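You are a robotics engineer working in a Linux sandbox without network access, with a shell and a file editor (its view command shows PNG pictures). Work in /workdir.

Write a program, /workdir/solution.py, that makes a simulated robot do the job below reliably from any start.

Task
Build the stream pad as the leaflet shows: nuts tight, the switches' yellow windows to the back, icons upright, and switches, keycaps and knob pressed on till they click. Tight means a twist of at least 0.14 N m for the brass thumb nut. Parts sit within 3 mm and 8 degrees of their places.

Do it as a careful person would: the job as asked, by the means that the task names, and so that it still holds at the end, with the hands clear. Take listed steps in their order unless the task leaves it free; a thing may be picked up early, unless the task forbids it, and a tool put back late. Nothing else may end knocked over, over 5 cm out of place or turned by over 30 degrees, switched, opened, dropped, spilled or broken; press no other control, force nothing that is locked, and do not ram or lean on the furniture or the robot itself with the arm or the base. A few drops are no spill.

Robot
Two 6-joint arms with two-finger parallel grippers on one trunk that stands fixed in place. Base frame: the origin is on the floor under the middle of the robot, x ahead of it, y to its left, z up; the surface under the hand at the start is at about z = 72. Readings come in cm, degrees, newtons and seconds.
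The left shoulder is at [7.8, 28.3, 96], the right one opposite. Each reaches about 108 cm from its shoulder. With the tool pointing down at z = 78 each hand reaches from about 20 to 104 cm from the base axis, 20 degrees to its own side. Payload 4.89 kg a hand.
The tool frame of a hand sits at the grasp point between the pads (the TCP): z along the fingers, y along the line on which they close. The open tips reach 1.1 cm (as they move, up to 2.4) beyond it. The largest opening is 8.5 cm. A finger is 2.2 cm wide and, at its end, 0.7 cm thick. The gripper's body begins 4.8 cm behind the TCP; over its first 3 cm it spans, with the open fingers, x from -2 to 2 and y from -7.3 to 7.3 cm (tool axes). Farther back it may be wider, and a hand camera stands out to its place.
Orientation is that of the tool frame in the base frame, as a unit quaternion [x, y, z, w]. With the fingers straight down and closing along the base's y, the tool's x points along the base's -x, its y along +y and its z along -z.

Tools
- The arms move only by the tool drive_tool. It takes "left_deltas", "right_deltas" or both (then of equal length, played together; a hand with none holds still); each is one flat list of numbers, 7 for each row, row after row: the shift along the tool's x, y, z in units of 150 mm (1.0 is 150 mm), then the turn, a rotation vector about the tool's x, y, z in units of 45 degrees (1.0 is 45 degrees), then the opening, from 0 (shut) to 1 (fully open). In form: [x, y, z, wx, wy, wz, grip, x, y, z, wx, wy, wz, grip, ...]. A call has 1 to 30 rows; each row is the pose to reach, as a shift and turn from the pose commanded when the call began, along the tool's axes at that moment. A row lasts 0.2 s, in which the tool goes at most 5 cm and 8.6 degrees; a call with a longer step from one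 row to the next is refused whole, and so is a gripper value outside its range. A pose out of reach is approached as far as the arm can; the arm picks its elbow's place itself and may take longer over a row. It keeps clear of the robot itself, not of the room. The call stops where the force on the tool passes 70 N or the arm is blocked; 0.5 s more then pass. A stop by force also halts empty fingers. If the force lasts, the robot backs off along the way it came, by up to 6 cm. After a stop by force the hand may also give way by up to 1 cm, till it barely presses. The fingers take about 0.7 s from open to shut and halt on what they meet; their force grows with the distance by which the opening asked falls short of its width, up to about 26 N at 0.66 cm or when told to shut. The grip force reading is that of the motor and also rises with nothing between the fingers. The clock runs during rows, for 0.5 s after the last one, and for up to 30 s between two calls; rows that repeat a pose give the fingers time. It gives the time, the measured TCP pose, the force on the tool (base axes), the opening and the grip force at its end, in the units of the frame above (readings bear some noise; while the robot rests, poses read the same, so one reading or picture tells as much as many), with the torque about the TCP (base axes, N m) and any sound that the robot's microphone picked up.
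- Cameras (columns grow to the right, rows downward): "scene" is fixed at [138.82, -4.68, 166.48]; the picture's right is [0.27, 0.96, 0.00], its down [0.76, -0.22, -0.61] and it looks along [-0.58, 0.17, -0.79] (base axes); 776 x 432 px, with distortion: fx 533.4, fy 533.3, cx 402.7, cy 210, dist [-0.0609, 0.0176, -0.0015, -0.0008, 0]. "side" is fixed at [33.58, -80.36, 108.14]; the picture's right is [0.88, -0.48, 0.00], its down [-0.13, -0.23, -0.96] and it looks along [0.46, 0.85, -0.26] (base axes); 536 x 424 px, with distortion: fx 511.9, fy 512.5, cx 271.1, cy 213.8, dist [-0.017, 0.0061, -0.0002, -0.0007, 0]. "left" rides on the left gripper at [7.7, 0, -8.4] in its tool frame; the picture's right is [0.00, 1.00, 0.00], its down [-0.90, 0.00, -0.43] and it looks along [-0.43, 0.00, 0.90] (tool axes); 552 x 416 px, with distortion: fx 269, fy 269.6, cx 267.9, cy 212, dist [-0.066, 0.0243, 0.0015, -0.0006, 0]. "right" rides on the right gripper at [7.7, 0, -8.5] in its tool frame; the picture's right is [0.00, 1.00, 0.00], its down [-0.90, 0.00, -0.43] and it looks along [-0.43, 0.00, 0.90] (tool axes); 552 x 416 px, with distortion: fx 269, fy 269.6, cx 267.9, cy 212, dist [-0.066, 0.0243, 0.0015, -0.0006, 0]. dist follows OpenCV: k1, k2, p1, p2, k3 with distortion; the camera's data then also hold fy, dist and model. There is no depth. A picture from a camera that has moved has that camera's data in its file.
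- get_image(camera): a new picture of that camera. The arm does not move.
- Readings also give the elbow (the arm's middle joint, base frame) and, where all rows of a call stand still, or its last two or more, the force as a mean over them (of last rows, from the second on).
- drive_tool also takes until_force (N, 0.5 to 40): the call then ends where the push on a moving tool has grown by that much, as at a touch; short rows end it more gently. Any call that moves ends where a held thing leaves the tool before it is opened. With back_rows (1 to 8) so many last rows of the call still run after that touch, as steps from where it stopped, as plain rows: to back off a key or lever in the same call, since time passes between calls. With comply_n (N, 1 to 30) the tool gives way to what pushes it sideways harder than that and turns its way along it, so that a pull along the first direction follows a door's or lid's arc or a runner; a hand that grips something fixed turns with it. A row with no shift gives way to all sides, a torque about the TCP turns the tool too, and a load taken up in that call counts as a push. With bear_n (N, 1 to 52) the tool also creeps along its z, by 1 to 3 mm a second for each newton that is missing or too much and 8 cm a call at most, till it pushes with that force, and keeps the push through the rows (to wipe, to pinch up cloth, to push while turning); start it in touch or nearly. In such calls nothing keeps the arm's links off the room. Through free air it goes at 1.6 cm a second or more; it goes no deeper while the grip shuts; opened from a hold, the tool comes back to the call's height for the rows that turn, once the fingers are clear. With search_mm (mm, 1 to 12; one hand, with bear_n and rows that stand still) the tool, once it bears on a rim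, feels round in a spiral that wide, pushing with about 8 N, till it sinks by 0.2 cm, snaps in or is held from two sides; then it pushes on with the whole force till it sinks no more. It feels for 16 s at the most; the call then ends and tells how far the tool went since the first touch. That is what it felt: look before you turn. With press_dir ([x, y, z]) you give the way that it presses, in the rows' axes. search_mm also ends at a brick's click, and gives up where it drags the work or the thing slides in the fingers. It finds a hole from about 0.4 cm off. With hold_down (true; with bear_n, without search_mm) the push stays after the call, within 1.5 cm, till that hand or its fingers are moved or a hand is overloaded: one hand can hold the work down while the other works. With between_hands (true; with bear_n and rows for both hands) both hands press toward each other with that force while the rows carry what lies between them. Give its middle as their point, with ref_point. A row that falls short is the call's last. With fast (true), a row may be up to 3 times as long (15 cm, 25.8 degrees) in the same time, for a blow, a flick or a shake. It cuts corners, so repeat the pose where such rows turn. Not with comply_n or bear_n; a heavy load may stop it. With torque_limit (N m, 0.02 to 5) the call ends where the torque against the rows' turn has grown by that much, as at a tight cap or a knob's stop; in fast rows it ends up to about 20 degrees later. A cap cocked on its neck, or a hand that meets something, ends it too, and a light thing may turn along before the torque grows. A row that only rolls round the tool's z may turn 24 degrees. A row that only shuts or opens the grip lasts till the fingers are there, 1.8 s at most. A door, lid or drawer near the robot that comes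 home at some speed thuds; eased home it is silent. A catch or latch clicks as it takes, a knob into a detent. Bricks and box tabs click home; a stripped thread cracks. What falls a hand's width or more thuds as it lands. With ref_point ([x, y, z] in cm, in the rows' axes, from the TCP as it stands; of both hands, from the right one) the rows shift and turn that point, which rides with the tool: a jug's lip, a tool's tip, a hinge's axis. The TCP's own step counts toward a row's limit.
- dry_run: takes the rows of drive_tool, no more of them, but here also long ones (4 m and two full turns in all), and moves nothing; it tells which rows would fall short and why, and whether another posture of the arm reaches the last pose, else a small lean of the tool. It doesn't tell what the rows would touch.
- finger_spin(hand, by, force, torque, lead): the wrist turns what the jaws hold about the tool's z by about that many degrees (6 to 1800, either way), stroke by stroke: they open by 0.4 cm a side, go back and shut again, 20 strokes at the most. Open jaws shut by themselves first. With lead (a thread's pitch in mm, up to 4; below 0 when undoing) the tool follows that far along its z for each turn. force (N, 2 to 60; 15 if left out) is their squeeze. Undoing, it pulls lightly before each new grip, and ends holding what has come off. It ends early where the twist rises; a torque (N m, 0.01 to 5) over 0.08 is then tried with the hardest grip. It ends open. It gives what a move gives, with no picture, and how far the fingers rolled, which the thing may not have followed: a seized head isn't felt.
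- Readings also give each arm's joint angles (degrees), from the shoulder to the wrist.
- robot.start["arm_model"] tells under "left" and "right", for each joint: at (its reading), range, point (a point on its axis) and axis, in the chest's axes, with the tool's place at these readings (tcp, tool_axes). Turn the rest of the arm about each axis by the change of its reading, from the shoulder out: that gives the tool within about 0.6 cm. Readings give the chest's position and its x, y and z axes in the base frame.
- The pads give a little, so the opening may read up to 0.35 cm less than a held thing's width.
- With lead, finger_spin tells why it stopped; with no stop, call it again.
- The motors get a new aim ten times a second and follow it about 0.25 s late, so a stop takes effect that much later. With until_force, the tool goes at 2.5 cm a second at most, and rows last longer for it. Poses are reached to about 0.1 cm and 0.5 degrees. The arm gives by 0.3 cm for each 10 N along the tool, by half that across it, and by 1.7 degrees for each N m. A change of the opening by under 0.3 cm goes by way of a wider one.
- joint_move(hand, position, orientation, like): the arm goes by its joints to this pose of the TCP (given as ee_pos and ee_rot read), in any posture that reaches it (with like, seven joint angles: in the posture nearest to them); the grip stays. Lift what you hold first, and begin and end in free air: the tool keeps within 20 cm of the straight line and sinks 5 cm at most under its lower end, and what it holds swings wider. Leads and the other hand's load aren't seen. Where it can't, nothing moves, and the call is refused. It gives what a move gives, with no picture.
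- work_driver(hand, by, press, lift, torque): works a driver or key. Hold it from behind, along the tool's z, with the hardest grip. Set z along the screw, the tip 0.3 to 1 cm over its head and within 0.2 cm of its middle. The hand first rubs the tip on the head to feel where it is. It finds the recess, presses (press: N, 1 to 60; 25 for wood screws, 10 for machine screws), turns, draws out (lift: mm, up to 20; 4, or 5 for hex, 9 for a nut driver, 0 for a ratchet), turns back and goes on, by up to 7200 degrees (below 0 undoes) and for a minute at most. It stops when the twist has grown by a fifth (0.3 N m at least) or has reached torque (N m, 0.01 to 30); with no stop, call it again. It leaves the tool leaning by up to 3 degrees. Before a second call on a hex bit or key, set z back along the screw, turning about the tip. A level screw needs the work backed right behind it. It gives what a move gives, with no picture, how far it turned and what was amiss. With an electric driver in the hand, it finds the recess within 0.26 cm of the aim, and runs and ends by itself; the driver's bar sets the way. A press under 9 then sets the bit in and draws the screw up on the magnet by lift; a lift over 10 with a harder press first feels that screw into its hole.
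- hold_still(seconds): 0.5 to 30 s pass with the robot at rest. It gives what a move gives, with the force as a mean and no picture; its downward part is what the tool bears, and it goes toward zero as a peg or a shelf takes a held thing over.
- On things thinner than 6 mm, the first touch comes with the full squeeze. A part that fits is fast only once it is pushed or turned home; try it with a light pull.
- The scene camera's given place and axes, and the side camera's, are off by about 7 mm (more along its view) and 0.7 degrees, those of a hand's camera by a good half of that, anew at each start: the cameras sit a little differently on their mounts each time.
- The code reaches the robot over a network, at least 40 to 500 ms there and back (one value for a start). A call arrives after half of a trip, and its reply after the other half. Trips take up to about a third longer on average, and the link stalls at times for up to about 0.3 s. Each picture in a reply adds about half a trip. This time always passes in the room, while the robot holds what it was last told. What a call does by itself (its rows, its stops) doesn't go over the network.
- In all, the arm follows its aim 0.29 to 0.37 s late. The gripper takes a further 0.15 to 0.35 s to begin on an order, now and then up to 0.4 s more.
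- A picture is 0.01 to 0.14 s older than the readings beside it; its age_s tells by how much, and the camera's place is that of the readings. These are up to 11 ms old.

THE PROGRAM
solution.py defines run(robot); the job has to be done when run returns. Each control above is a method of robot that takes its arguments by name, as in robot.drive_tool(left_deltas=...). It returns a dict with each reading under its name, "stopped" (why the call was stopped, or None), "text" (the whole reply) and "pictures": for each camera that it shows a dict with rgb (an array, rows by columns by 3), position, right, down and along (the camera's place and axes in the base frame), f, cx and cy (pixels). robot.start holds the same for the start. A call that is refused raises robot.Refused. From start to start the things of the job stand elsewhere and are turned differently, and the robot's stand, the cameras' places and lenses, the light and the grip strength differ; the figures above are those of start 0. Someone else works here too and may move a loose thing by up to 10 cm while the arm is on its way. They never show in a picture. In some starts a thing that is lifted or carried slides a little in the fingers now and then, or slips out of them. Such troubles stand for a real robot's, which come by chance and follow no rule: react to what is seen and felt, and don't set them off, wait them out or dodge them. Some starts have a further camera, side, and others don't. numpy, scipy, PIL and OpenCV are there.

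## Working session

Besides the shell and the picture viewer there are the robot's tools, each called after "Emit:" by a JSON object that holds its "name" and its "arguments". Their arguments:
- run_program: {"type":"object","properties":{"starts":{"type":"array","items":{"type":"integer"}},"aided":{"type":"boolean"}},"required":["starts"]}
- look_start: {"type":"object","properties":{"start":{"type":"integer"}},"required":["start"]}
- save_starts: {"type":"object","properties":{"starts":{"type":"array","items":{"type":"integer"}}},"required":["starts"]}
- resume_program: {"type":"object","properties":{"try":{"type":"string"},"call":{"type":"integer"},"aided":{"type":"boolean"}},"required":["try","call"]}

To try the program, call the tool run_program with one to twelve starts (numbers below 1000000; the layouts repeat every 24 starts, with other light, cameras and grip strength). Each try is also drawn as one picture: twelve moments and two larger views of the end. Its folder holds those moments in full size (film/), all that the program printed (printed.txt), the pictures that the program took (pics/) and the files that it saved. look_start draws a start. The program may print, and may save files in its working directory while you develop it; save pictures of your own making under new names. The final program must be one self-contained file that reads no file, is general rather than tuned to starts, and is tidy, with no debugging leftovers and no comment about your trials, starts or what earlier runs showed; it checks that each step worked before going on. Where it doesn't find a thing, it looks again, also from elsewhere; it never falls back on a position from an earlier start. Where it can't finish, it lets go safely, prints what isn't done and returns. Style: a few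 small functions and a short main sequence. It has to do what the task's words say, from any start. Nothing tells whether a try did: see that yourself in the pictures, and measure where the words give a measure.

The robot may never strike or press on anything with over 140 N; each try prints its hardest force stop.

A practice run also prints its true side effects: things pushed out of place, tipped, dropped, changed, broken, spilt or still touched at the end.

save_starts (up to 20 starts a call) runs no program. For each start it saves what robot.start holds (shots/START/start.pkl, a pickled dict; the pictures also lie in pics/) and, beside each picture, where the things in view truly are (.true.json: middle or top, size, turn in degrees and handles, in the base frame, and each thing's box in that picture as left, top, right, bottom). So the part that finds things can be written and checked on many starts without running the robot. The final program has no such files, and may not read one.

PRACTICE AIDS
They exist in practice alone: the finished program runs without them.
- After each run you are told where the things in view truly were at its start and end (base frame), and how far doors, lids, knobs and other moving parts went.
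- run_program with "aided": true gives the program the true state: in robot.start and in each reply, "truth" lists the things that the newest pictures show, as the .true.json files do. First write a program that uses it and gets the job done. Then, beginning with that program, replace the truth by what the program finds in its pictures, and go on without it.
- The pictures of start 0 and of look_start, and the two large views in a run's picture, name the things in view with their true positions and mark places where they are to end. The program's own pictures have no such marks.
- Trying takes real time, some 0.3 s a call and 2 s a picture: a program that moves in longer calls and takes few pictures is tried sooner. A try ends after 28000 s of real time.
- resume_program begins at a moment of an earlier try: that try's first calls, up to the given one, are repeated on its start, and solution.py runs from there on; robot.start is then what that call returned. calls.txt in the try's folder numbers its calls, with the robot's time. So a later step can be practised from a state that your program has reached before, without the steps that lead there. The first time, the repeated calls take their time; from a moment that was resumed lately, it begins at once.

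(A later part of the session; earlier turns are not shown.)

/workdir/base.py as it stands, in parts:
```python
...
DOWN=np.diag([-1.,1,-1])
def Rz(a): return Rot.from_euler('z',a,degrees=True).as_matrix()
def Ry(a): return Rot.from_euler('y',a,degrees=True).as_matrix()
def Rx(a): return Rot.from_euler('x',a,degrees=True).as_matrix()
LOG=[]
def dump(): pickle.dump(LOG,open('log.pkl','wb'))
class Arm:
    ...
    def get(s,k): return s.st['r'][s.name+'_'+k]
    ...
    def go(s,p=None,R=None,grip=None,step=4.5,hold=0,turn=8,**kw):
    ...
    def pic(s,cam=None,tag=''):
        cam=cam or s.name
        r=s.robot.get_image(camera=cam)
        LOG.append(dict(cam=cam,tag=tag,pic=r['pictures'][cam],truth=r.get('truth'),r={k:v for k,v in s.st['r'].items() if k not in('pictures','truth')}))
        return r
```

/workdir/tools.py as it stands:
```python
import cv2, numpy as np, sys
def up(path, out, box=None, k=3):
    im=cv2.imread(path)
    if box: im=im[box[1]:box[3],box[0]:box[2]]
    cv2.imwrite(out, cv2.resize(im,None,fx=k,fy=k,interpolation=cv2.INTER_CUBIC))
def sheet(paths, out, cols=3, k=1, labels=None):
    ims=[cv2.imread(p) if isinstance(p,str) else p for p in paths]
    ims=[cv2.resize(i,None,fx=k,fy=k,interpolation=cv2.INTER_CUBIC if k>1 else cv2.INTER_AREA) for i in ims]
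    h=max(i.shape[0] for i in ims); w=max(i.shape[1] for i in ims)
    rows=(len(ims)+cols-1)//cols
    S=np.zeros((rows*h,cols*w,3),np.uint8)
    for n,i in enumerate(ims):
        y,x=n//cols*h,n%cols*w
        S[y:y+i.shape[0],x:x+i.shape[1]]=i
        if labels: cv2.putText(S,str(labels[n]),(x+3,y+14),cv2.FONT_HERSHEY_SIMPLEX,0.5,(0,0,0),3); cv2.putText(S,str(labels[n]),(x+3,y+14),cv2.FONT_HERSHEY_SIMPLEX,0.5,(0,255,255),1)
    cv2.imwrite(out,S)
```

View /workdir/tmp/a.png

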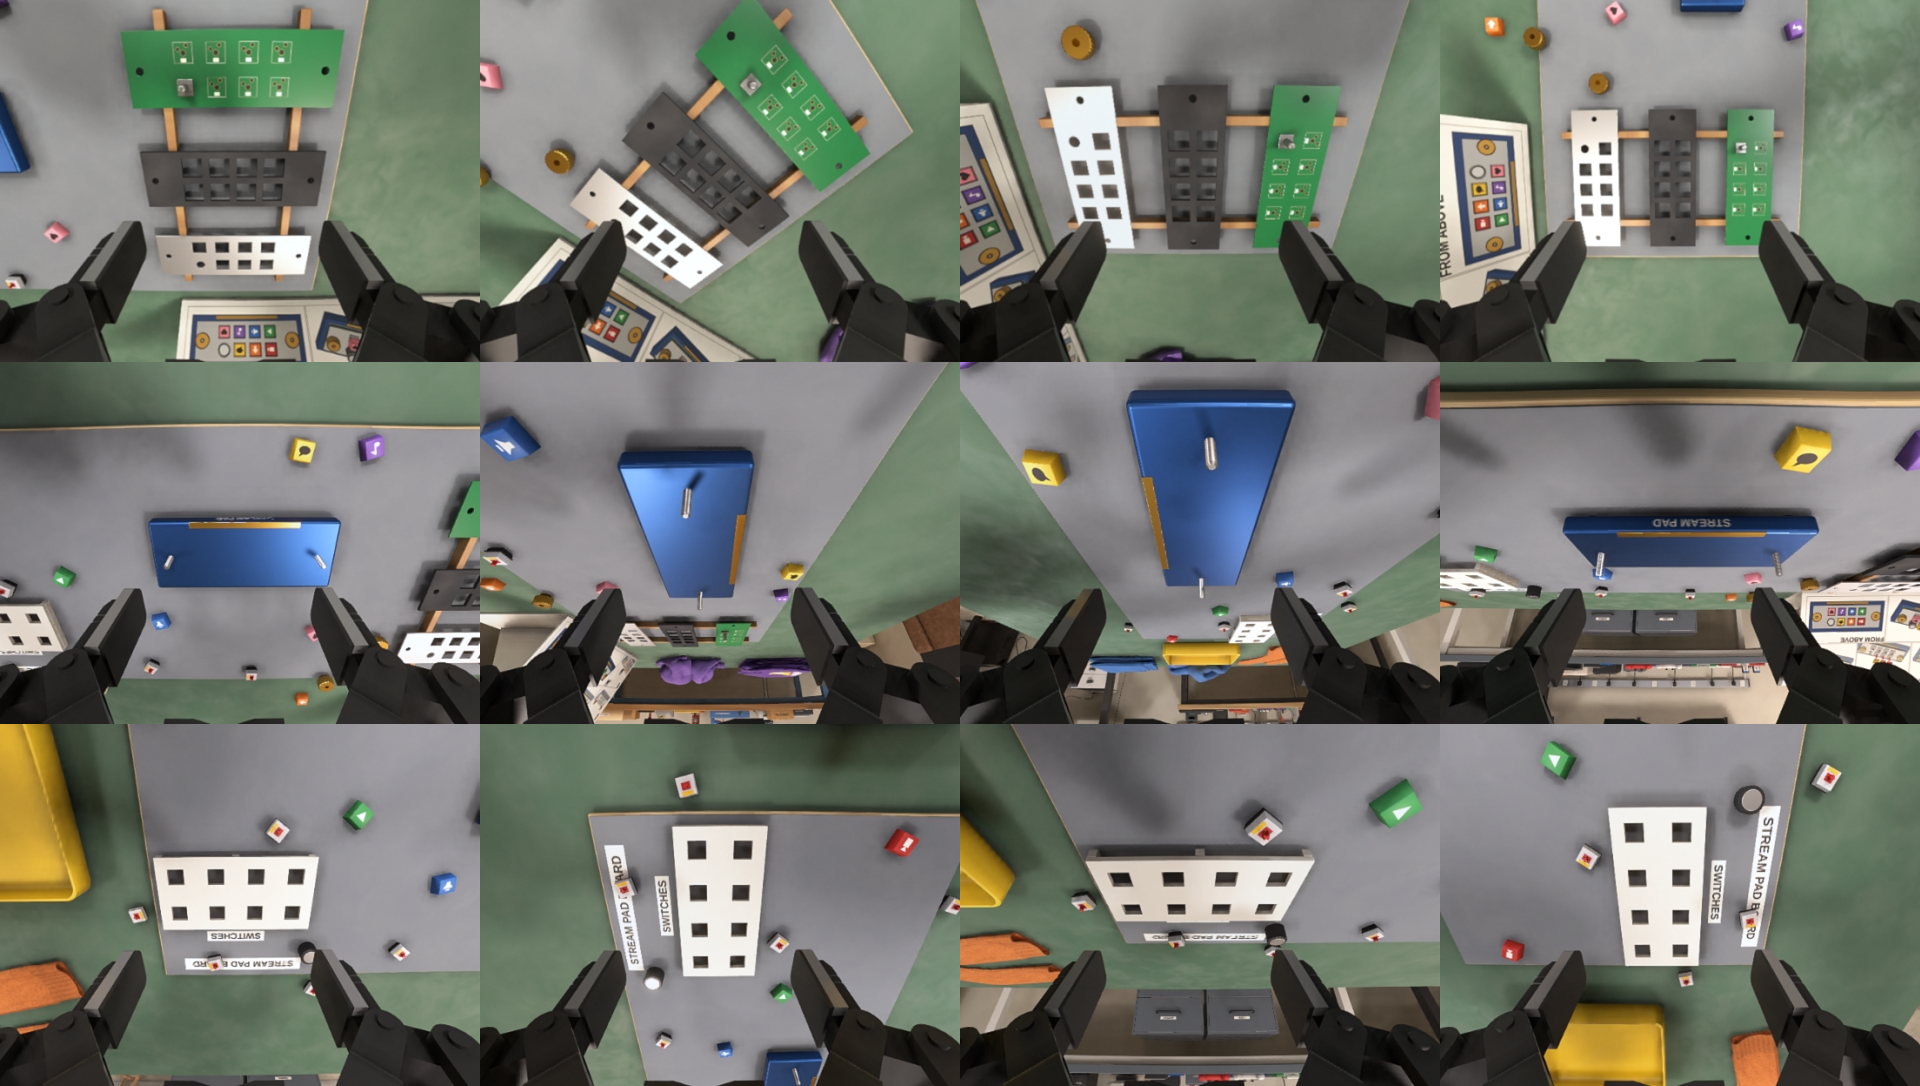

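```bash
cd /workdir; cat > vis.py <<'E'
import numpy as np, cv2, pickle
from scipy.spatial.transform import Rotation as Rot
from scipy.optimize import least_squares
from scipy.ndimage import map_coordinates
np.set_printoptions(suppress=True,precision=3,linewidth=200)
class V:
    def __init__(s,pic):
        s.pic=pic; s.rgb=pic['rgb']; s.p=np.array(pic['position'],float)
        s.R=Rot.from_matrix(np.c_[pic['right'],pic['down'],pic['along']]).as_matrix()
        s.f=np.array([pic['f'],pic.get('fy',pic['f'])]); s.c=np.array([pic['cx'],pic['cy']]); s.d=np.array(pic.get('dist',np.zeros(5)))
        s.m=np.zeros(6)
    def pose(s,m=None):
        m=s.m if m is None else m
        return s.p+s.R@m[:3], s.R@Rot.from_rotvec(m[3:]).as_matrix()
    def proj(s,X,m=None):
        p,R=s.pose(m); q=(X-p)@R; x=q[...,0]/q[...,2]; y=q[...,1]/q[...,2]; r=np.minimum(x*x+y*y,3)
        k1,k2,p1,p2,k3=s.d; g=1+r*(k1+r*(k2+r*k3))
        return np.stack([x*g+2*p1*x*y+p2*(r+2*x*x), y*g+p1*(r+2*y*y)+2*p2*x*y],-1)*s.f+s.c
    def ray(s,uv):
        K=np.array([[s.f[0],0,s.c[0]],[0,s.f[1],s.c[1]],[0,0,1]])
        n=cv2.undistortPoints(np.array(uv,float).reshape(-1,1,2),K,s.d).reshape(-1,2)
        d=np.c_[n,np.ones(len(n))]@s.pose()[1].T
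        return d/np.linalg.norm(d,axis=1,keepdims=True)
    def hit(s,uv,z):
        d=s.ray(uv); p=s.pose()[0]
        return p+d*((z-p[2])/d[:,2])[:,None]
    def ortho(s,c,hx,hy,res):
        # robot's view: +x up, +y left
        xs=c[0]+hx-(np.arange(int(2*hx/res))+.5)*res; ys=c[1]+hy-(np.arange(int(2*hy/res))+.5)*res
        X=np.stack(np.broadcast_arrays(xs[:,None],ys[None,:],c[2]),-1)
        uv=s.proj(X).astype(np.float32)
        return cv2.remap(s.rgb,uv[...,0],uv[...,1],cv2.INTER_CUBIC)
def poly(pts,step=0.25,margin=0.12):
    pts=np.array(pts,float); P=[];T=[]
    for a,b in zip(pts,np.roll(pts,-1,0)):
        l=np.linalg.norm(b-a); t=(b-a)/l
        for u in np.linspace(margin,l-margin,max(2,int(l/step))): P.append(a+u*t); T.append(t)
    return np.array(P),np.array(T)
def rect(c,hx,hy,**k):
    return poly([[c[0]+a*hx,c[1]+b*hy,c[2]] for a,b in((1,1),(-1,1),(-1,-1),(1,-1))],**k)
def circ(c,r,n=16):
    a=np.arange(n)*2*np.pi/n
    return np.array(c)+r*np.c_[np.cos(a),np.sin(a),0*a], np.c_[-np.sin(a),np.cos(a),0*a]
def cat(L): return np.concatenate([l[0] for l in L]),np.concatenate([l[1] for l in L])
def edges(v,P,T,reach,m=None):
    uv=v.proj(P,m); t=v.proj(P+0.01*T,m)-uv; t/=np.linalg.norm(t,axis=1,keepdims=True); n=np.c_[t[:,1],-t[:,0]]
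    o=np.arange(-reach-1,reach+1.01,0.25)
    S=0
    for k in(-1,0,1):
        q=(uv[:,None]+k*t[:,None]+o[None,:,None]*n[:,None]).astype(np.float32)
        S=S+cv2.remap(v.rgb.astype(np.float32),q[...,0],q[...,1],cv2.INTER_CUBIC)/3
    g=np.linalg.norm(S[:,6:]-S[:,:-6],axis=2); oo=o[3:-3]
    i=np.clip(g.argmax(1),1,g.shape[1]-2); r=np.arange(len(i)); a,b,c=g[r,i-1],g[r,i],g[r,i+1]
    off=oo[i]+0.25*np.clip(0.5*(a-c)/(a-2*b+c-1e-9),-1,1)
    ok=(b>20)&(b>=a)&(b>=c)&(uv[:,0]>4)&(uv[:,0]<v.rgb.shape[1]-5)&(uv[:,1]>4)&(uv[:,1]<v.rgb.shape[0]-5)
    return uv+off[:,None]*n,n,ok
E
cat > t1.py <<'E'
from vis import *
from tools import sheet
L=pickle.load(open('runs/004_start0/log.pkl','rb'))
vs=[V(l['pic']) for l in L if l['tag']=='cal']
sheet([vs[i].ortho([80.7,29.5,74.06],13,9,0.04)[:,:,::-1] for i in (0,1,4,5,9,10)],'tmp/a.png',3,1)
E
python3 t1.py
```

```text
(no output)
```

View /workdir/tmp/a.png

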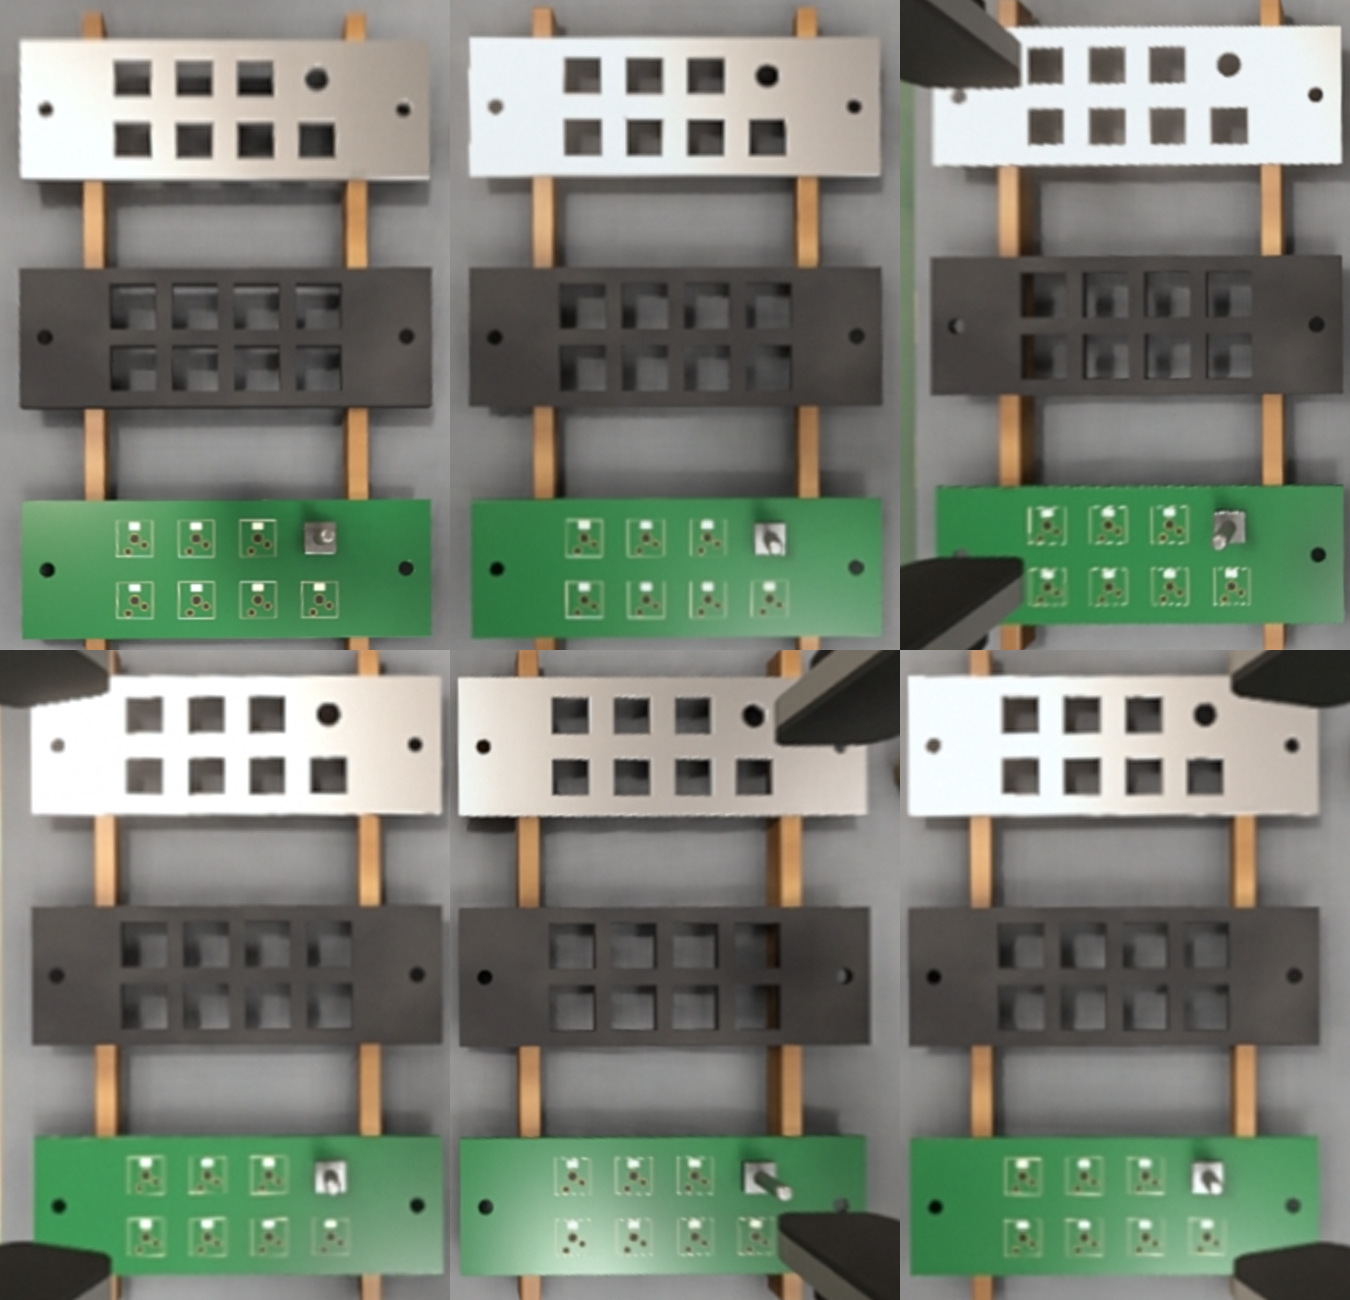

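```bash
cd /workdir; cat > t2.py <<'E'
from vis import *
from tools import sheet
L=[l for l in pickle.load(open('runs/004_start0/log.pkl','rb')) if l['tag']=='cal']
def model(g):
    pitch,h,sy,r,hx,hy=g
    E=[rect([0,0,0],hx,hy,step=0.5)]+[rect([a*pitch/2,b*pitch,0],h,h) for a in(1,-1) for b in(-1.5,-.5,.5,1.5) if (a,b)!=(1,-1.5)]+[circ([0,s*sy,0],r) for s in(1,-1)]
    return E
g0=np.array([2.4,.72,7,.29,2.7,8])
E0=model(g0); P0,T0=cat(E0)
def geo(g):
    out=[]
    pitch,h,sy,r,hx,hy=g
    out.append(E0[0][0]*[hx/2.7,hy/8,1])
    for e in E0[1:8]:
        c=e[0].mean(0); out.append(c*pitch/2.4+(e[0]-c)*h/.72)
    for e in E0[8:]:
        c=e[0].mean(0); out.append(c*sy/7+(e[0]-c)*r/.29)
    return np.concatenate(out)
def world(x):
    R=Rot.from_rotvec(x[9:12]).as_matrix(); return geo(x[12:18])@R.T+x[6:9],T0@R.T
for mode in('cam','tool'):
    vs=[V(l['pic']) for l in L]
    if mode=='tool':
        for v,l in zip(vs,L):
            R=Rot.from_quat(l['r']['left_ee_rot']).as_matrix(); v.p=np.array(l['r']['left_ee_pos'])+R@[7.7,0,-8.4]; v.R=R@np.array([[0,-.9025,-.4307],[1,0,0],[0,-.4307,.9025]])
    x=np.r_[0,0,0,0,0,0,89.7,29.5,74.05,0,0,0,g0] if mode=='cam' else x
    for reach in(7,5,4,3,2,2,2):
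        P,T=world(x); ob=[edges(v,P,T,reach,x[:6]) for v in vs]
        def res(x,sep=False):
            P,T=world(x); r=[(((v.proj(P,x[:6])-u)*n).sum(1))[ok] for v,(u,n,ok) in zip(vs,ob)]
            return r if sep else np.r_[np.concatenate(r),(x[12:18]-g0)*(300 if reach>2 else 1)]
        x=least_squares(res,x,loss='cauchy',f_scale=reach/4).x
    print(mode,x[:3],np.degrees(x[3:6]),x[6:9],np.degrees(x[9:12]),x[12:],[round(np.median(np.abs(r)),2) for r in res(x,True)])
    P,T=world(x)
    for v in vs:
        u,n,ok=edges(v,P,T,3,x[:6])
        s=least_squares(lambda d:(((v.proj(P+[*d,0],x[:6])-u)*n).sum(1))[ok],[0,0],loss='cauchy',f_scale=.5)
        print(s.x,round(np.median(np.abs(s.fun)),2),end=' | ')
    print()
E
python3 t2.py
```

```text
cam [0.074 0.368 0.652] [-0.17  -0.128  0.208] [89.691 29.476 74.01 ] [ 0.146 -0.27  -0.051] [ 2.407  0.705  6.74  -0.     2.717  8.033] [np.float64(0.24), np.float64(0.16), np.float64(0.17), np.float64(0.16), np.float64(0.21), np.float64(0.12), np.float64(0.25), np.float64(0.13), np.float64(0.16), np.float64(0.16), np.float64(0.14), np.float64(0.12), np.float64(0.12), np.float64(0.14)]
[0.002 0.021] 0.2 | [-0.     0.007] 0.15 | [-0.021 -0.004] 0.16 | [0.022 0.005] 0.11 | [-0.013  0.009] 0.16 | [ 0.002 -0.004] 0.12 | [ 0.017 -0.02 ] 0.09 | [0.014 0.016] 0.1 | [-0.016  0.002] 0.18 | [ 0.   -0.02] 0.14 | [0.001 0.003] 0.15 | [-0.009 -0.004] 0.09 | [-0.006  0.005] 0.13 | [-0.016  0.015] 0.08 | 
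tool [0.115 0.329 0.815] [-0.27  -0.227  0.135] [89.676 29.475 74.017] [ 0.031 -0.26  -0.047] [ 2.39   0.7    6.693 -0.     2.695  7.978] [np.float64(0.29), np.float64(0.31), np.float64(0.18), np.float64(0.1), np.float64(0.15), np.float64(0.23), np.float64(0.11), np.float64(0.19), np.float64(0.18), np.float64(0.15), np.float64(0.26), np.float64(0.1), np.float64(0.25), np.float64(0.08)]
[0.018 0.026] 0.23 | [0.029 0.005] 0.17 | [-0.014 -0.01 ] 0.15 | [ 0.006 -0.005] 0.1 | [ 0.003 -0.006] 0.13 | [-0.008 -0.034] 0.11 | [-0.008  0.007] 0.09 | [ 0.01  -0.034] 0.11 | [-0.004 -0.013] 0.17 | [0.002 0.008] 0.15 | [-0.027  0.011] 0.17 | [-0.003 -0.006] 0.09 | [0.014 0.057] 0.13 | [-0.003  0.015] 0.07 | 
```

```bash
cd /workdir; python3 -c "
from vis import *
L=pickle.load(open('runs/004_start0/log.pkl','rb'))
M=np.array([[0,-.9025,-.4307],[1,0,0],[0,-.4307,.9025]])
for l in L[::2]:
    cam=l['cam']; p=l['pic']; R=Rot.from_quat(l['r'][cam+'_ee_rot']).as_matrix(); t=np.array(l['r'][cam+'_ee_pos'])
    v=V(p)
    print(cam,t,v.p-t-R@[7.7,0,-8.4 if cam=='left' else -8.5],Rot.from_matrix(v.R@(R@M).T).as_rotvec(degrees=True),l['r']['chest position'])
"
```

```text
left [79.02 29.46 85.38] [-0.087  0.017 -0.045] [-0.004 -0.102 -0.035] [-0.01, -0.01, 95.99]
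left [73.01 29.62 86.27] [-0.088 -0.046 -0.014] [ 0.093 -0.081  0.043] [-0.01, 0.01, 95.99]
left [80.72 27.75 85.5 ] [-0.098 -0.03  -0.05 ] [ 0.115 -0.153  0.134] [-0.01, -0.0, 95.99]
left [82.33 27.53 87.2 ] [-0.076 -0.045 -0.003] [ 0.066 -0.127  0.002] [-0.01, -0.0, 95.99]
left [79.6  30.76 85.43] [-0.118 -0.035 -0.014] [ 0.133 -0.119  0.046] [-0.01, -0.0, 95.99]
left [80.85 28.   91.31] [-0.098 -0.121  0.089] [ 0.282 -0.099 -0.11 ] [-0.01, -0.0, 95.99]
left [78.06 34.07 92.57] [-0.076 -0.087  0.033] [ 0.076 -0.002 -0.005] [-0.0, -0.0, 95.99]
right [73.24  0.19 85.88] [-0.077 -0.167  0.035] [ 0.186 -0.161 -0.027] [-0.01, 0.01, 95.99]
right [67.33  0.1  86.81] [-0.034 -0.108 -0.017] [0.058 0.066 0.029] [-0.02, -0.0, 95.99]
right [75.05 -0.92 84.03] [-0.066 -0.072  0.024] [ 0.04  -0.057 -0.157] [-0.01, -0.0, 95.99]
right [76.75 -1.97 87.69] [-0.113 -0.083  0.007] [-0.008 -0.144 -0.038] [-0.01, -0.0, 95.99]
right [73.84  1.28 85.86] [-0.03  -0.107 -0.008] [ 0.153 -0.001  0.102] [-0.01, -0.0, 95.99]
right [75.14  3.86 81.18] [-0.055 -0.122  0.01 ] [ 0.098 -0.037 -0.01 ] [-0.01, -0.0, 95.99]
right [72.38  4.4  93.03] [-0.087 -0.084  0.033] [ 0.201 -0.14   0.026] [-0.01, -0.0, 95.99]
right [68.94  0.06 94.65] [-0.043 -0.112  0.025] [0.144 0.076 0.091] [-0.0, -0.01, 95.99]
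right [ 85.85 -30.27  85.86] [-0.048 -0.083 -0.01 ] [ 0.087 -0.052 -0.014] [-0.01, -0.0, 95.99]
right [ 79.26 -28.93  86.71] [-0.044 -0.076  0.043] [ 0.099 -0.003 -0.046] [-0.01, -0.01, 95.99]
right [ 87.05 -28.11  84.03] [-0.052 -0.072  0.031] [ 0.089 -0.092  0.03 ] [-0.01, -0.0, 95.99]
```

```bash
cd /workdir; cat > t1.py <<'E'
from vis import *
from tools import sheet
L=pickle.load(open('runs/004_start0/log.pkl','rb'))
vs=[V(l['pic']) for l in L if l['tag']=='holder']
vc=[V(l['pic']) for l in L if l['tag']=='case']
sheet([vs[i].ortho([87,-29,74.0],6,10,0.04)[:,:,::-1] for i in (0,2,5)]+[vc[i].ortho([75,0,74.2],6,10,0.04)[:,:,::-1] for i in (0,4,9)],'tmp/a.png',3,1.2)
E
python3 t1.py
```

```text
(no output)
```

View /workdir/tmp/a.png

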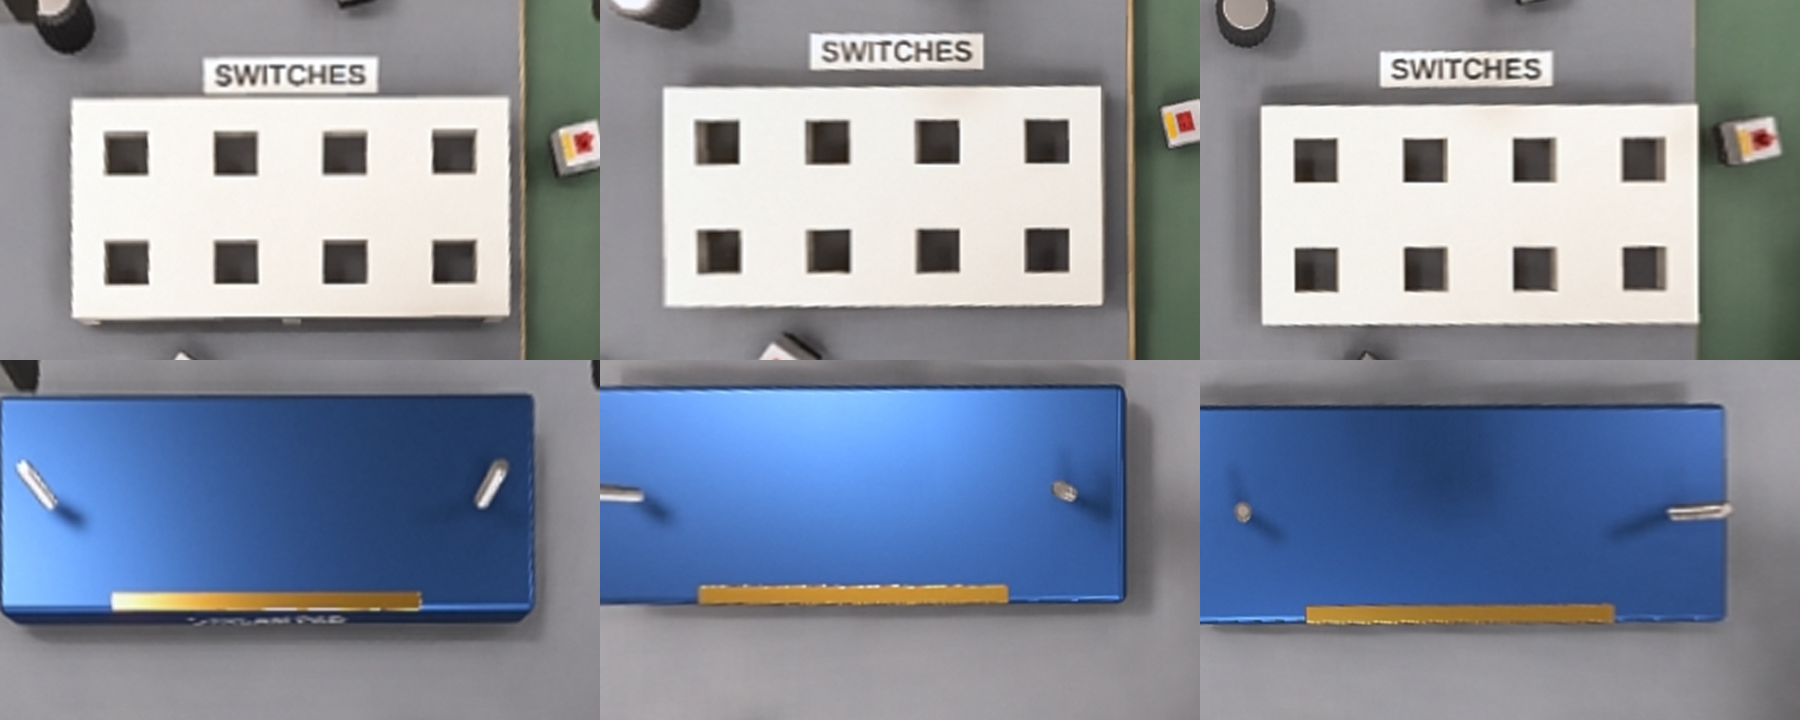

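```bash
cd /workdir; cat > t3.py <<'E'
from vis import *
from tools import sheet
L=pickle.load(open('runs/004_start0/log.pkl','rb'))
vs=[V(l['pic']) for l in L if l['tag']=='holder']
vc=[V(l['pic']) for l in L if l['tag']=='case']
def fit(vs,model,x0,free,reaches=(7,5,4,3,2,2,2),m=None):
    x=np.array(x0,float); free=np.array(free)
    for reach in reaches:
        P,T=model(x); ob=[edges(v,P,T,reach,x[:6]) for v in vs]
        def res(y):
            z=x.copy(); z[free]=y
            P,T=model(z); return np.concatenate([(((v.proj(P,z[:6])-u)*n).sum(1))[ok] for v,(u,n,ok) in zip(vs,ob)])
        s=least_squares(res,x[free],loss='cauchy',f_scale=reach/4); x[free]=s.x
    print(x[:3],np.degrees(x[3:6]),x[6:],np.median(np.abs(s.fun)))
    return x
E0=[rect([0,0,0],3.6,7.2,step=.5)]+[rect([a*1.8,b*3.6,0],.72,.72) for a in(1,-1) for b in(-1.5,-.5,.5,1.5)]
def holder(x):
    P=np.concatenate([E0[0][0]*[x[10]/3.6,x[11]/7.2,1]]+[e[0].mean(0)*x[12]/3.6+(e[0]-e[0].mean(0))*x[13]/.72 for e in E0[1:]])
    R=Rot.from_rotvec([0,0,x[9]]).as_matrix()
    return P@R.T+x[6:9],cat(E0)[1]@R.T
if __name__=='__main__':
  x=fit(vs,holder,[0,0,0,0,0,0,86.2,-28.8,74,0,3.6,7.2,3.6,.72],range(10))
  x=fit(vs,holder,x,range(14),(2,2))
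  m=x[:6]
  for v in vc: v.m=m
  B0=rect([0,0,0],.3,5,step=.2)
  def bar(x): return B0[0]*[x[10]/.3,x[11]/5,1]+x[6:9],B0[1]
  b=fit(vc,bar,[*m,72.5,1.5,74.2,0,.3,5],[6,7,8,10,11])
  C0=rect([0,0,0],3.5,8.7,step=.4,margin=.6)
  def case(x): return C0[0]*[x[10]/3.5,x[11]/8.7,1]+x[6:9],C0[1]
  c=fit(vc,case,[*m,75.7,1.5,74.2,0,3.5,8.7],[6,7,8,10,11])
  out=[]
  for i in (0,5,10,13):
    v=vc[i]; im=cv2.resize(v.rgb[:,:,::-1],None,fx=4,fy=4,interpolation=cv2.INTER_CUBIC)
    pts=[bar(b)[0],case(c)[0]]+[circ([c[6],c[7]+s*7,z],.25,8)[0] for s in(1,-1) for z in(c[8],c[8]+2)]
    uv=v.proj(np.concatenate(pts))*4+1.5
    for u in uv: cv2.circle(im,tuple(np.round(u).astype(int)),1,(0,0,255),-1)
    lo=np.maximum(uv.min(0)-40,0).astype(int); hi=(uv.max(0)+40).astype(int)
    out.append(im[lo[1]:hi[1],lo[0]:hi[0]])
  sheet(out,'tmp/a.png',2,.75)
E
python3 t3.py
```

```text
[0.254 0.083 0.225] [0.031 0.126 0.121] [ 86.153 -28.397  74.083   0.002   3.6     7.2     3.6     0.72 ] 0.1285974427439714
[0.251 0.086 0.174] [0.034 0.135 0.107] [ 86.151 -28.396  74.084   0.003   3.613   7.217   3.607   0.721] 0.12427228139852292
[0.251 0.086 0.174] [0.034 0.135 0.107] [72.63   1.41  74.547  0.     0.     5.007] 0.25021365199067586
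[0.251 0.086 0.174] [0.034 0.135 0.107] [76.119  1.4   74.53   0.     3.482  8.717] 0.4279431364303466
```

View /workdir/tmp/a.png

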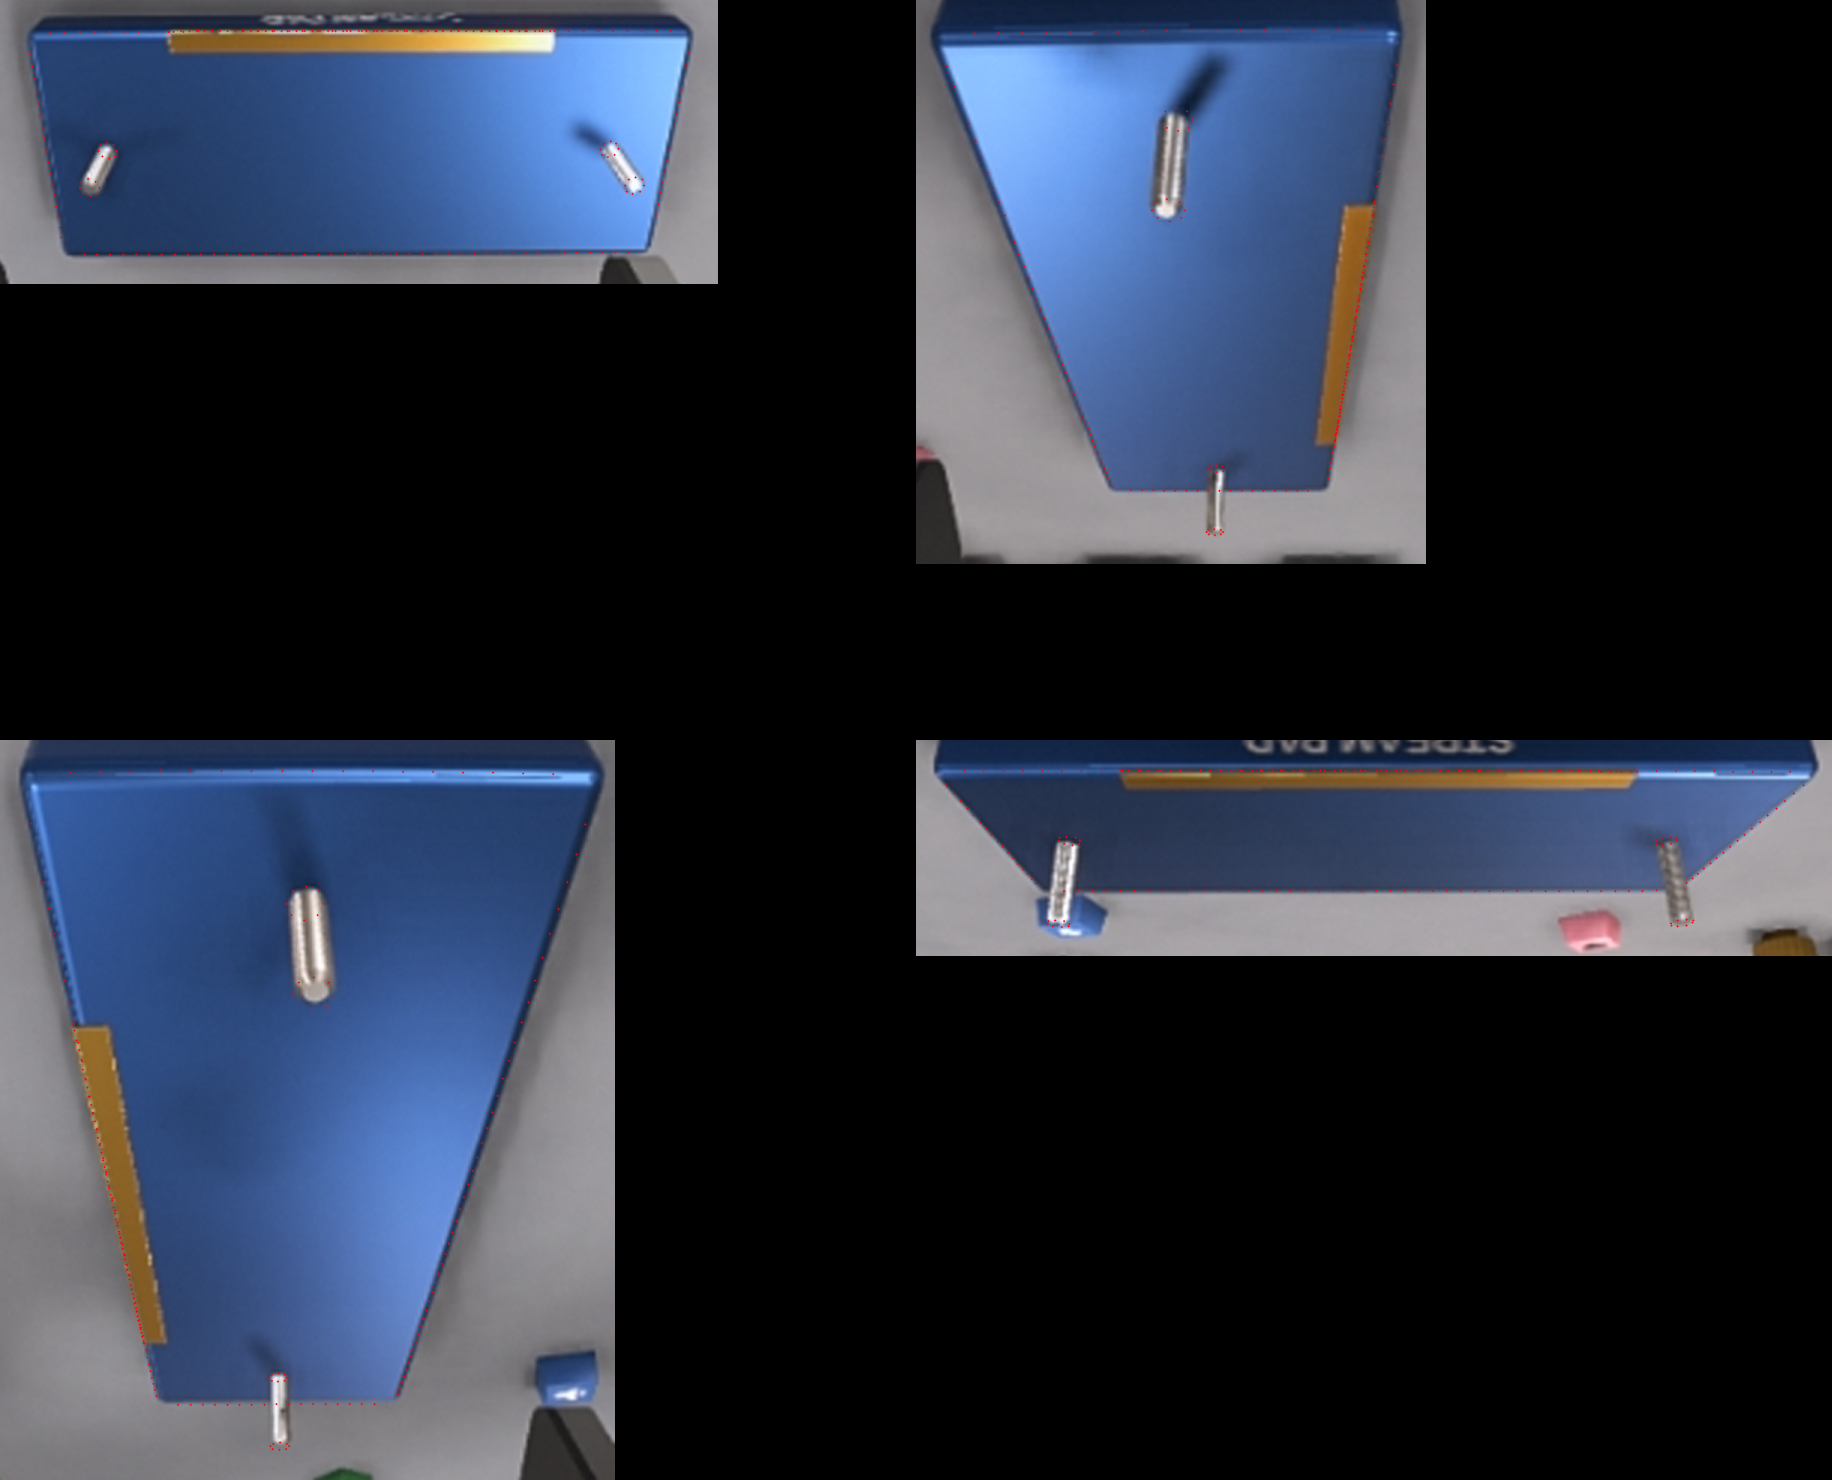

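```bash
cd /workdir; cat base.py > solution.py; cat >> solution.py <<'E'
def find(A,name,near):
    r=A.pic('scene'); LOG.pop()
    ts=[t for t in (r['truth']['things'] if isinstance(r['truth'],dict) else r['truth']) if t['name']==name]
    return min(ts,key=lambda t:np.linalg.norm(np.array(t['centre'][:2])-near[:2]))
def look(A,c,yaw,tilt,d,off=(0,0),tag='',dirn=(-0.43,0,0.9)):
    Rm=Rz(yaw)@Ry(-tilt)@DOWN
    cam=c-d*(Rm@np.array(dirn))+[*off,0]
    A.go(cam-Rm@np.array([7.7,0,-8.4]),Rm); A.pic(tag=tag)
def run(robot):
    st={}; t0=time.time()
    L=Arm(robot,'left',st); R=Arm(robot,'right',st)
    for g in (1,.65,.35,.2,0):
        R.go([70,-16,76.2],DOWN,grip=g,hold=3); R.pic(tag='fingers%.2f'%g)
        R.go([70,-16,73.5],until_force=3,step=.2)
        R.show('still',robot.hold_still(seconds=.5))
    R.go([70,-16,85],grip=1)
    def show(tag):
        R.go(R.cp+[0,0,12]); R.pic(tag=tag+' inhand')
        RL=Rx(-90)@DOWN
        R.go([65,-8,95],Rx(90)@DOWN)
        L.go(np.array([65,5,95])-RL@[7.7,0,-8.4],RL); L.pic(tag=tag+' under')
        R.go(R=Rz(50)@Rx(90)@DOWN); L.pic(tag=tag+' under')
        R.go(R=Rx(45)@DOWN); L.pic(tag=tag+' under')
        R.go([66,-15,90],DOWN)
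    for name,near,z in (('hot swap switch',[80.5,-24.8],73.5),('green icon keycap',[79.2,-17.9],73.2)):
        t=find(R,name,np.array(near)); c=np.array(t['centre']); yaw=(t['yaw']+45)%90-45
        R.go([*c[:2],84],DOWN,grip=1)
        for y,tl,d in ((yaw,-25,12.5),(yaw,35,11),(yaw+45,30,11),(yaw-90,35,11),(yaw+90,35,11)): look(R,c,y,tl,d+(2.5 if tl<0 else 0),tag=name)
        t=find(R,name,c); c=np.array(t['centre']); yaw=(t['yaw']+45)%90-45
        R.go([*c[:2],80],Rz(yaw)@DOWN,grip=.4); R.go([*c[:2],z+2.35]); R.go(grip=0); R.pic(tag=name+' grasp')
        show(name)
        R.go([*c[:2],80],Rz(yaw)@DOWN); R.go([*c[:2],z+2.35]); R.go(grip=.4); R.go([*c[:2],84])
    L.go([70,25,95],DOWN)
    c=np.array([89.1,18.5,73.6])
    for y,tl,d in ((-20,-25,15),(-20,35,11),(-60,42,11)): look(L,c,y,tl,d,tag='nut')
    L.go([70,25,95],DOWN)
    c=np.array([93.4,-21.2,73.6])
    for y,tl,d in ((20,0,13),(20,35,11),(0,35,12)): look(R,c,y,tl,d,tag='knob')
    print('wall',time.time()-t0); t0=time.time()
    dump()
E
```

```text
(no output)
```

Emit:
{"name": "run_program", "arguments": {"starts": [0], "aided": true}}

```text
start 0: the program ran to its end; ended at 137 s after 97 calls; force stops 0; side effects: none; picture: runs/005_start0/film.png
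truly, at the start (base frame, cm): pad circuit board middle [71.7, 29.5, 74.8], turned -90.0 degrees; plate foam middle [80.7, 29.5, 74.1], turned -90.0 degrees; switch plate middle [89.7, 29.5, 74.0], turned -90.0 degrees; brass thumb nut middle [96.5, 13.2, 73.6], turned 162.0 degrees; brass thumb nut middle [89.1, 18.5, 73.6], turned 162.0 degrees; hot swap switch middle [88.7, -38.3, 72.8], turned 12.0 degrees; hot swap switch middle [94.2, -30.5, 73.7], turned -167.0 degrees; hot swap switch middle [80.5, -24.8, 73.7], turned 144.0 degrees; hot swap switch middle [93.0, -10.4, 73.7], turned 143.0 degrees; hot swap switch middle [63.6, -28.3, 72.8], turned 163.0 degrees; hot swap switch middle [94.4, 2.8, 73.7], turned 178.0 degrees; hot swap switch middle [98.9, -19.0, 72.8], turned -23.0 degrees; red icon keycap middle [71.1, -34.2, 73.4], turned 67.0 degrees; orange icon keycap middle [102.2, 10.9, 72.5], turned 179.0 degrees; yellow icon keycap middle [66.8, 6.3, 73.4], turned 79.0 degrees; green icon keycap middle [79.2, -17.9, 73.4], turned 143.0 degrees
truly, at the end (base frame, cm): pad circuit board middle [71.7, 29.5, 74.8], turned -90.0 degrees; plate foam middle [80.7, 29.5, 74.1], turned -90.0 degrees; switch plate middle [89.7, 29.5, 74.0], turned -90.0 degrees; brass thumb nut middle [96.5, 13.2, 73.6], turned 162.0 degrees; brass thumb nut middle [89.1, 18.5, 73.6], turned 162.0 degrees; hot swap switch middle [88.7, -38.3, 72.8], turned 12.0 degrees; hot swap switch middle [94.2, -30.5, 73.7], turned -167.0 degrees; hot swap switch middle [80.2, -24.7, 73.7], turned 144.0 degrees; hot swap switch middle [93.0, -10.4, 73.7], turned 143.0 degrees; hot swap switch middle [63.6, -28.3, 72.8], turned 163.0 degrees; hot swap switch middle [94.4, 2.8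, 73.7], turned 178.0 degrees; hot swap switch middle [98.9, -19.0, 72.8], turned -23.0 degrees; red icon keycap middle [71.1, -34.2, 73.4], turned 67.0 degrees; orange icon keycap middle [102.2, 10.9, 72.5], turned 179.0 degrees; yellow icon keycap middle [66.8, 6.3, 73.4], turned 79.0 degrees; green icon keycap middle [79.3, -17.8, 73.4], turned 143.0 degrees
.53 94.84]  -> [65.46 -8.47 94.79] err [-0.04  0.06 -0.05] [-0.12 -0.32  0.12] F [0.2, 0.4, -0.2] M [-0.04, -0.03, 0.0] w 1.61 26.3 t 106.2 
r go [65.5  -8.53 94.84]  -> [65.5  -8.5  94.86] err [0.   0.03 0.02] [-0.23 -0.3   0.12] F [0.5, 0.3, -0.2] M [-0.02, -0.01, 0.03] w 1.61 25.5 t 109.0 
r go [ 66. -15.  90.]  -> [ 66.03 -14.92  89.98] err [ 0.03  0.08 -0.02] [-0.11 -0.34  0.23] F [0.1, -0.3, 0.4] M [-0.03, -0.03, 0.0] w 1.61 25.3 t 111.2 
r go [ 79.2 -17.9  80. ]  -> [ 79.33 -17.96  79.99] err [ 0.13 -0.06 -0.01] [-0.11 -0.33  0.53] F [0.2, -0.4, 0.3] M [0.0, 0.0, 0.04] w 1.61 25.3 t 113.0 
r go [ 79.2  -17.9   75.55]  -> [ 79.44 -17.91  75.6 ] err [ 0.24 -0.01  0.05] [-0.11 -0.33  0.64] F [-0.6, 0.4, 3.6] M [0.0, 0.09, -0.01] w 1.61 26.2 t 113.9 
r go [ 79.2  -17.9   75.55]  -> [ 79.44 -17.93  75.47] err [ 0.24 -0.03 -0.08] [-0.11 -0.33  0.02] F [-0.2, -0.1, -0.1] M [0.02, -0.01, -0.03] w 3.38 0.1 t 115.5 
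r go [ 79.2 -17.9  84. ]  -> [ 79.13 -17.86  83.95] err [-0.07  0.04 -0.05] [-0.04 -0.47  0.02] F [-0.5, 1.2, -0.6] M [-0.01, -0.02, 0.01] w 3.38 0.0 t 116.7 
l go [70. 25. 95.]  -> [69.8  25.16 95.1 ] err [-0.2   0.16  0.1 ] [-0.23  0.34 -0.11] F [-0.1, 0.2, -0.4] M [-0.04, -0.01, -0.01] w 8.51 0.1 t 120.1 
l go [92.19 17.38 77.69]  -> [86.47 19.23 81.88] err [-5.72  1.85  4.19] [-1.16 -6.51  5.03] F [0.3, -1.3, 0.3] M [0.02, -0.07, 0.02] w 8.51 0.0 t 122.3 
    TEXT ['left hand out of reach, approached as far as the arm can: row 6 (row 6: joint 3 at its end (1 is at the shoulder); short by 3.2 cm and 4.0 degrees)']
l go [90.58 17.96 76.53]  -> [90.54 18.   76.63] err [-0.04  0.04  0.1 ] [-0.02 -0.1   0.07] F [0.9, 0.7, 0.3] M [-0.04, -0.04, 0.0] w 8.51 0.0 t 125.0 
l go [89.7  17.46 76.7 ]  -> [89.74 17.49 76.85] err [0.04 0.03 0.15] [ 0.03  0.13 -0.2 ] F [-0.3, -0.1, -0.4] M [-0.01, 0.0, 0.03] w 8.51 0.1 t 127.2 
l go [70. 25. 95.]  -> [70.07 25.14 95.23] err [0.07 0.14 0.23] [-0.11  0.   -0.46] F [-0.7, -0.3, -0.7] M [0.0, 0.02, -0.03] w 8.51 0.0 t 130.2 
r go [ 95.38 -20.48  76.9 ]  -> [ 95.63 -20.24  77.06] err [0.25 0.24 0.16] [-0.23 -0.04  0.04] F [-0.7, -0.5, -0.1] M [0.01, 0.01, 0.02] w 3.38 0.1 t 132.6 
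r go [ 94.88 -20.66  76.53]  -> [ 95.07 -20.43  76.62] err [0.19 0.23 0.09] [-0.26 -0.18  0.45] F [0.2, -0.1, 0.2] M [0.03, 0.01, -0.03] w 3.38 0.2 t 134.5 
r go [ 94.1  -21.2   77.02]  -> [ 94.3  -20.97  77.12] err [0.2  0.23 0.1 ] [-0.21 -0.38  0.29] F [0.4, 0.3, 0.3] M [-0.02, -0.02, -0.04] w 3.38 0.2 t 136.2 
wall 186.55822658538818
```

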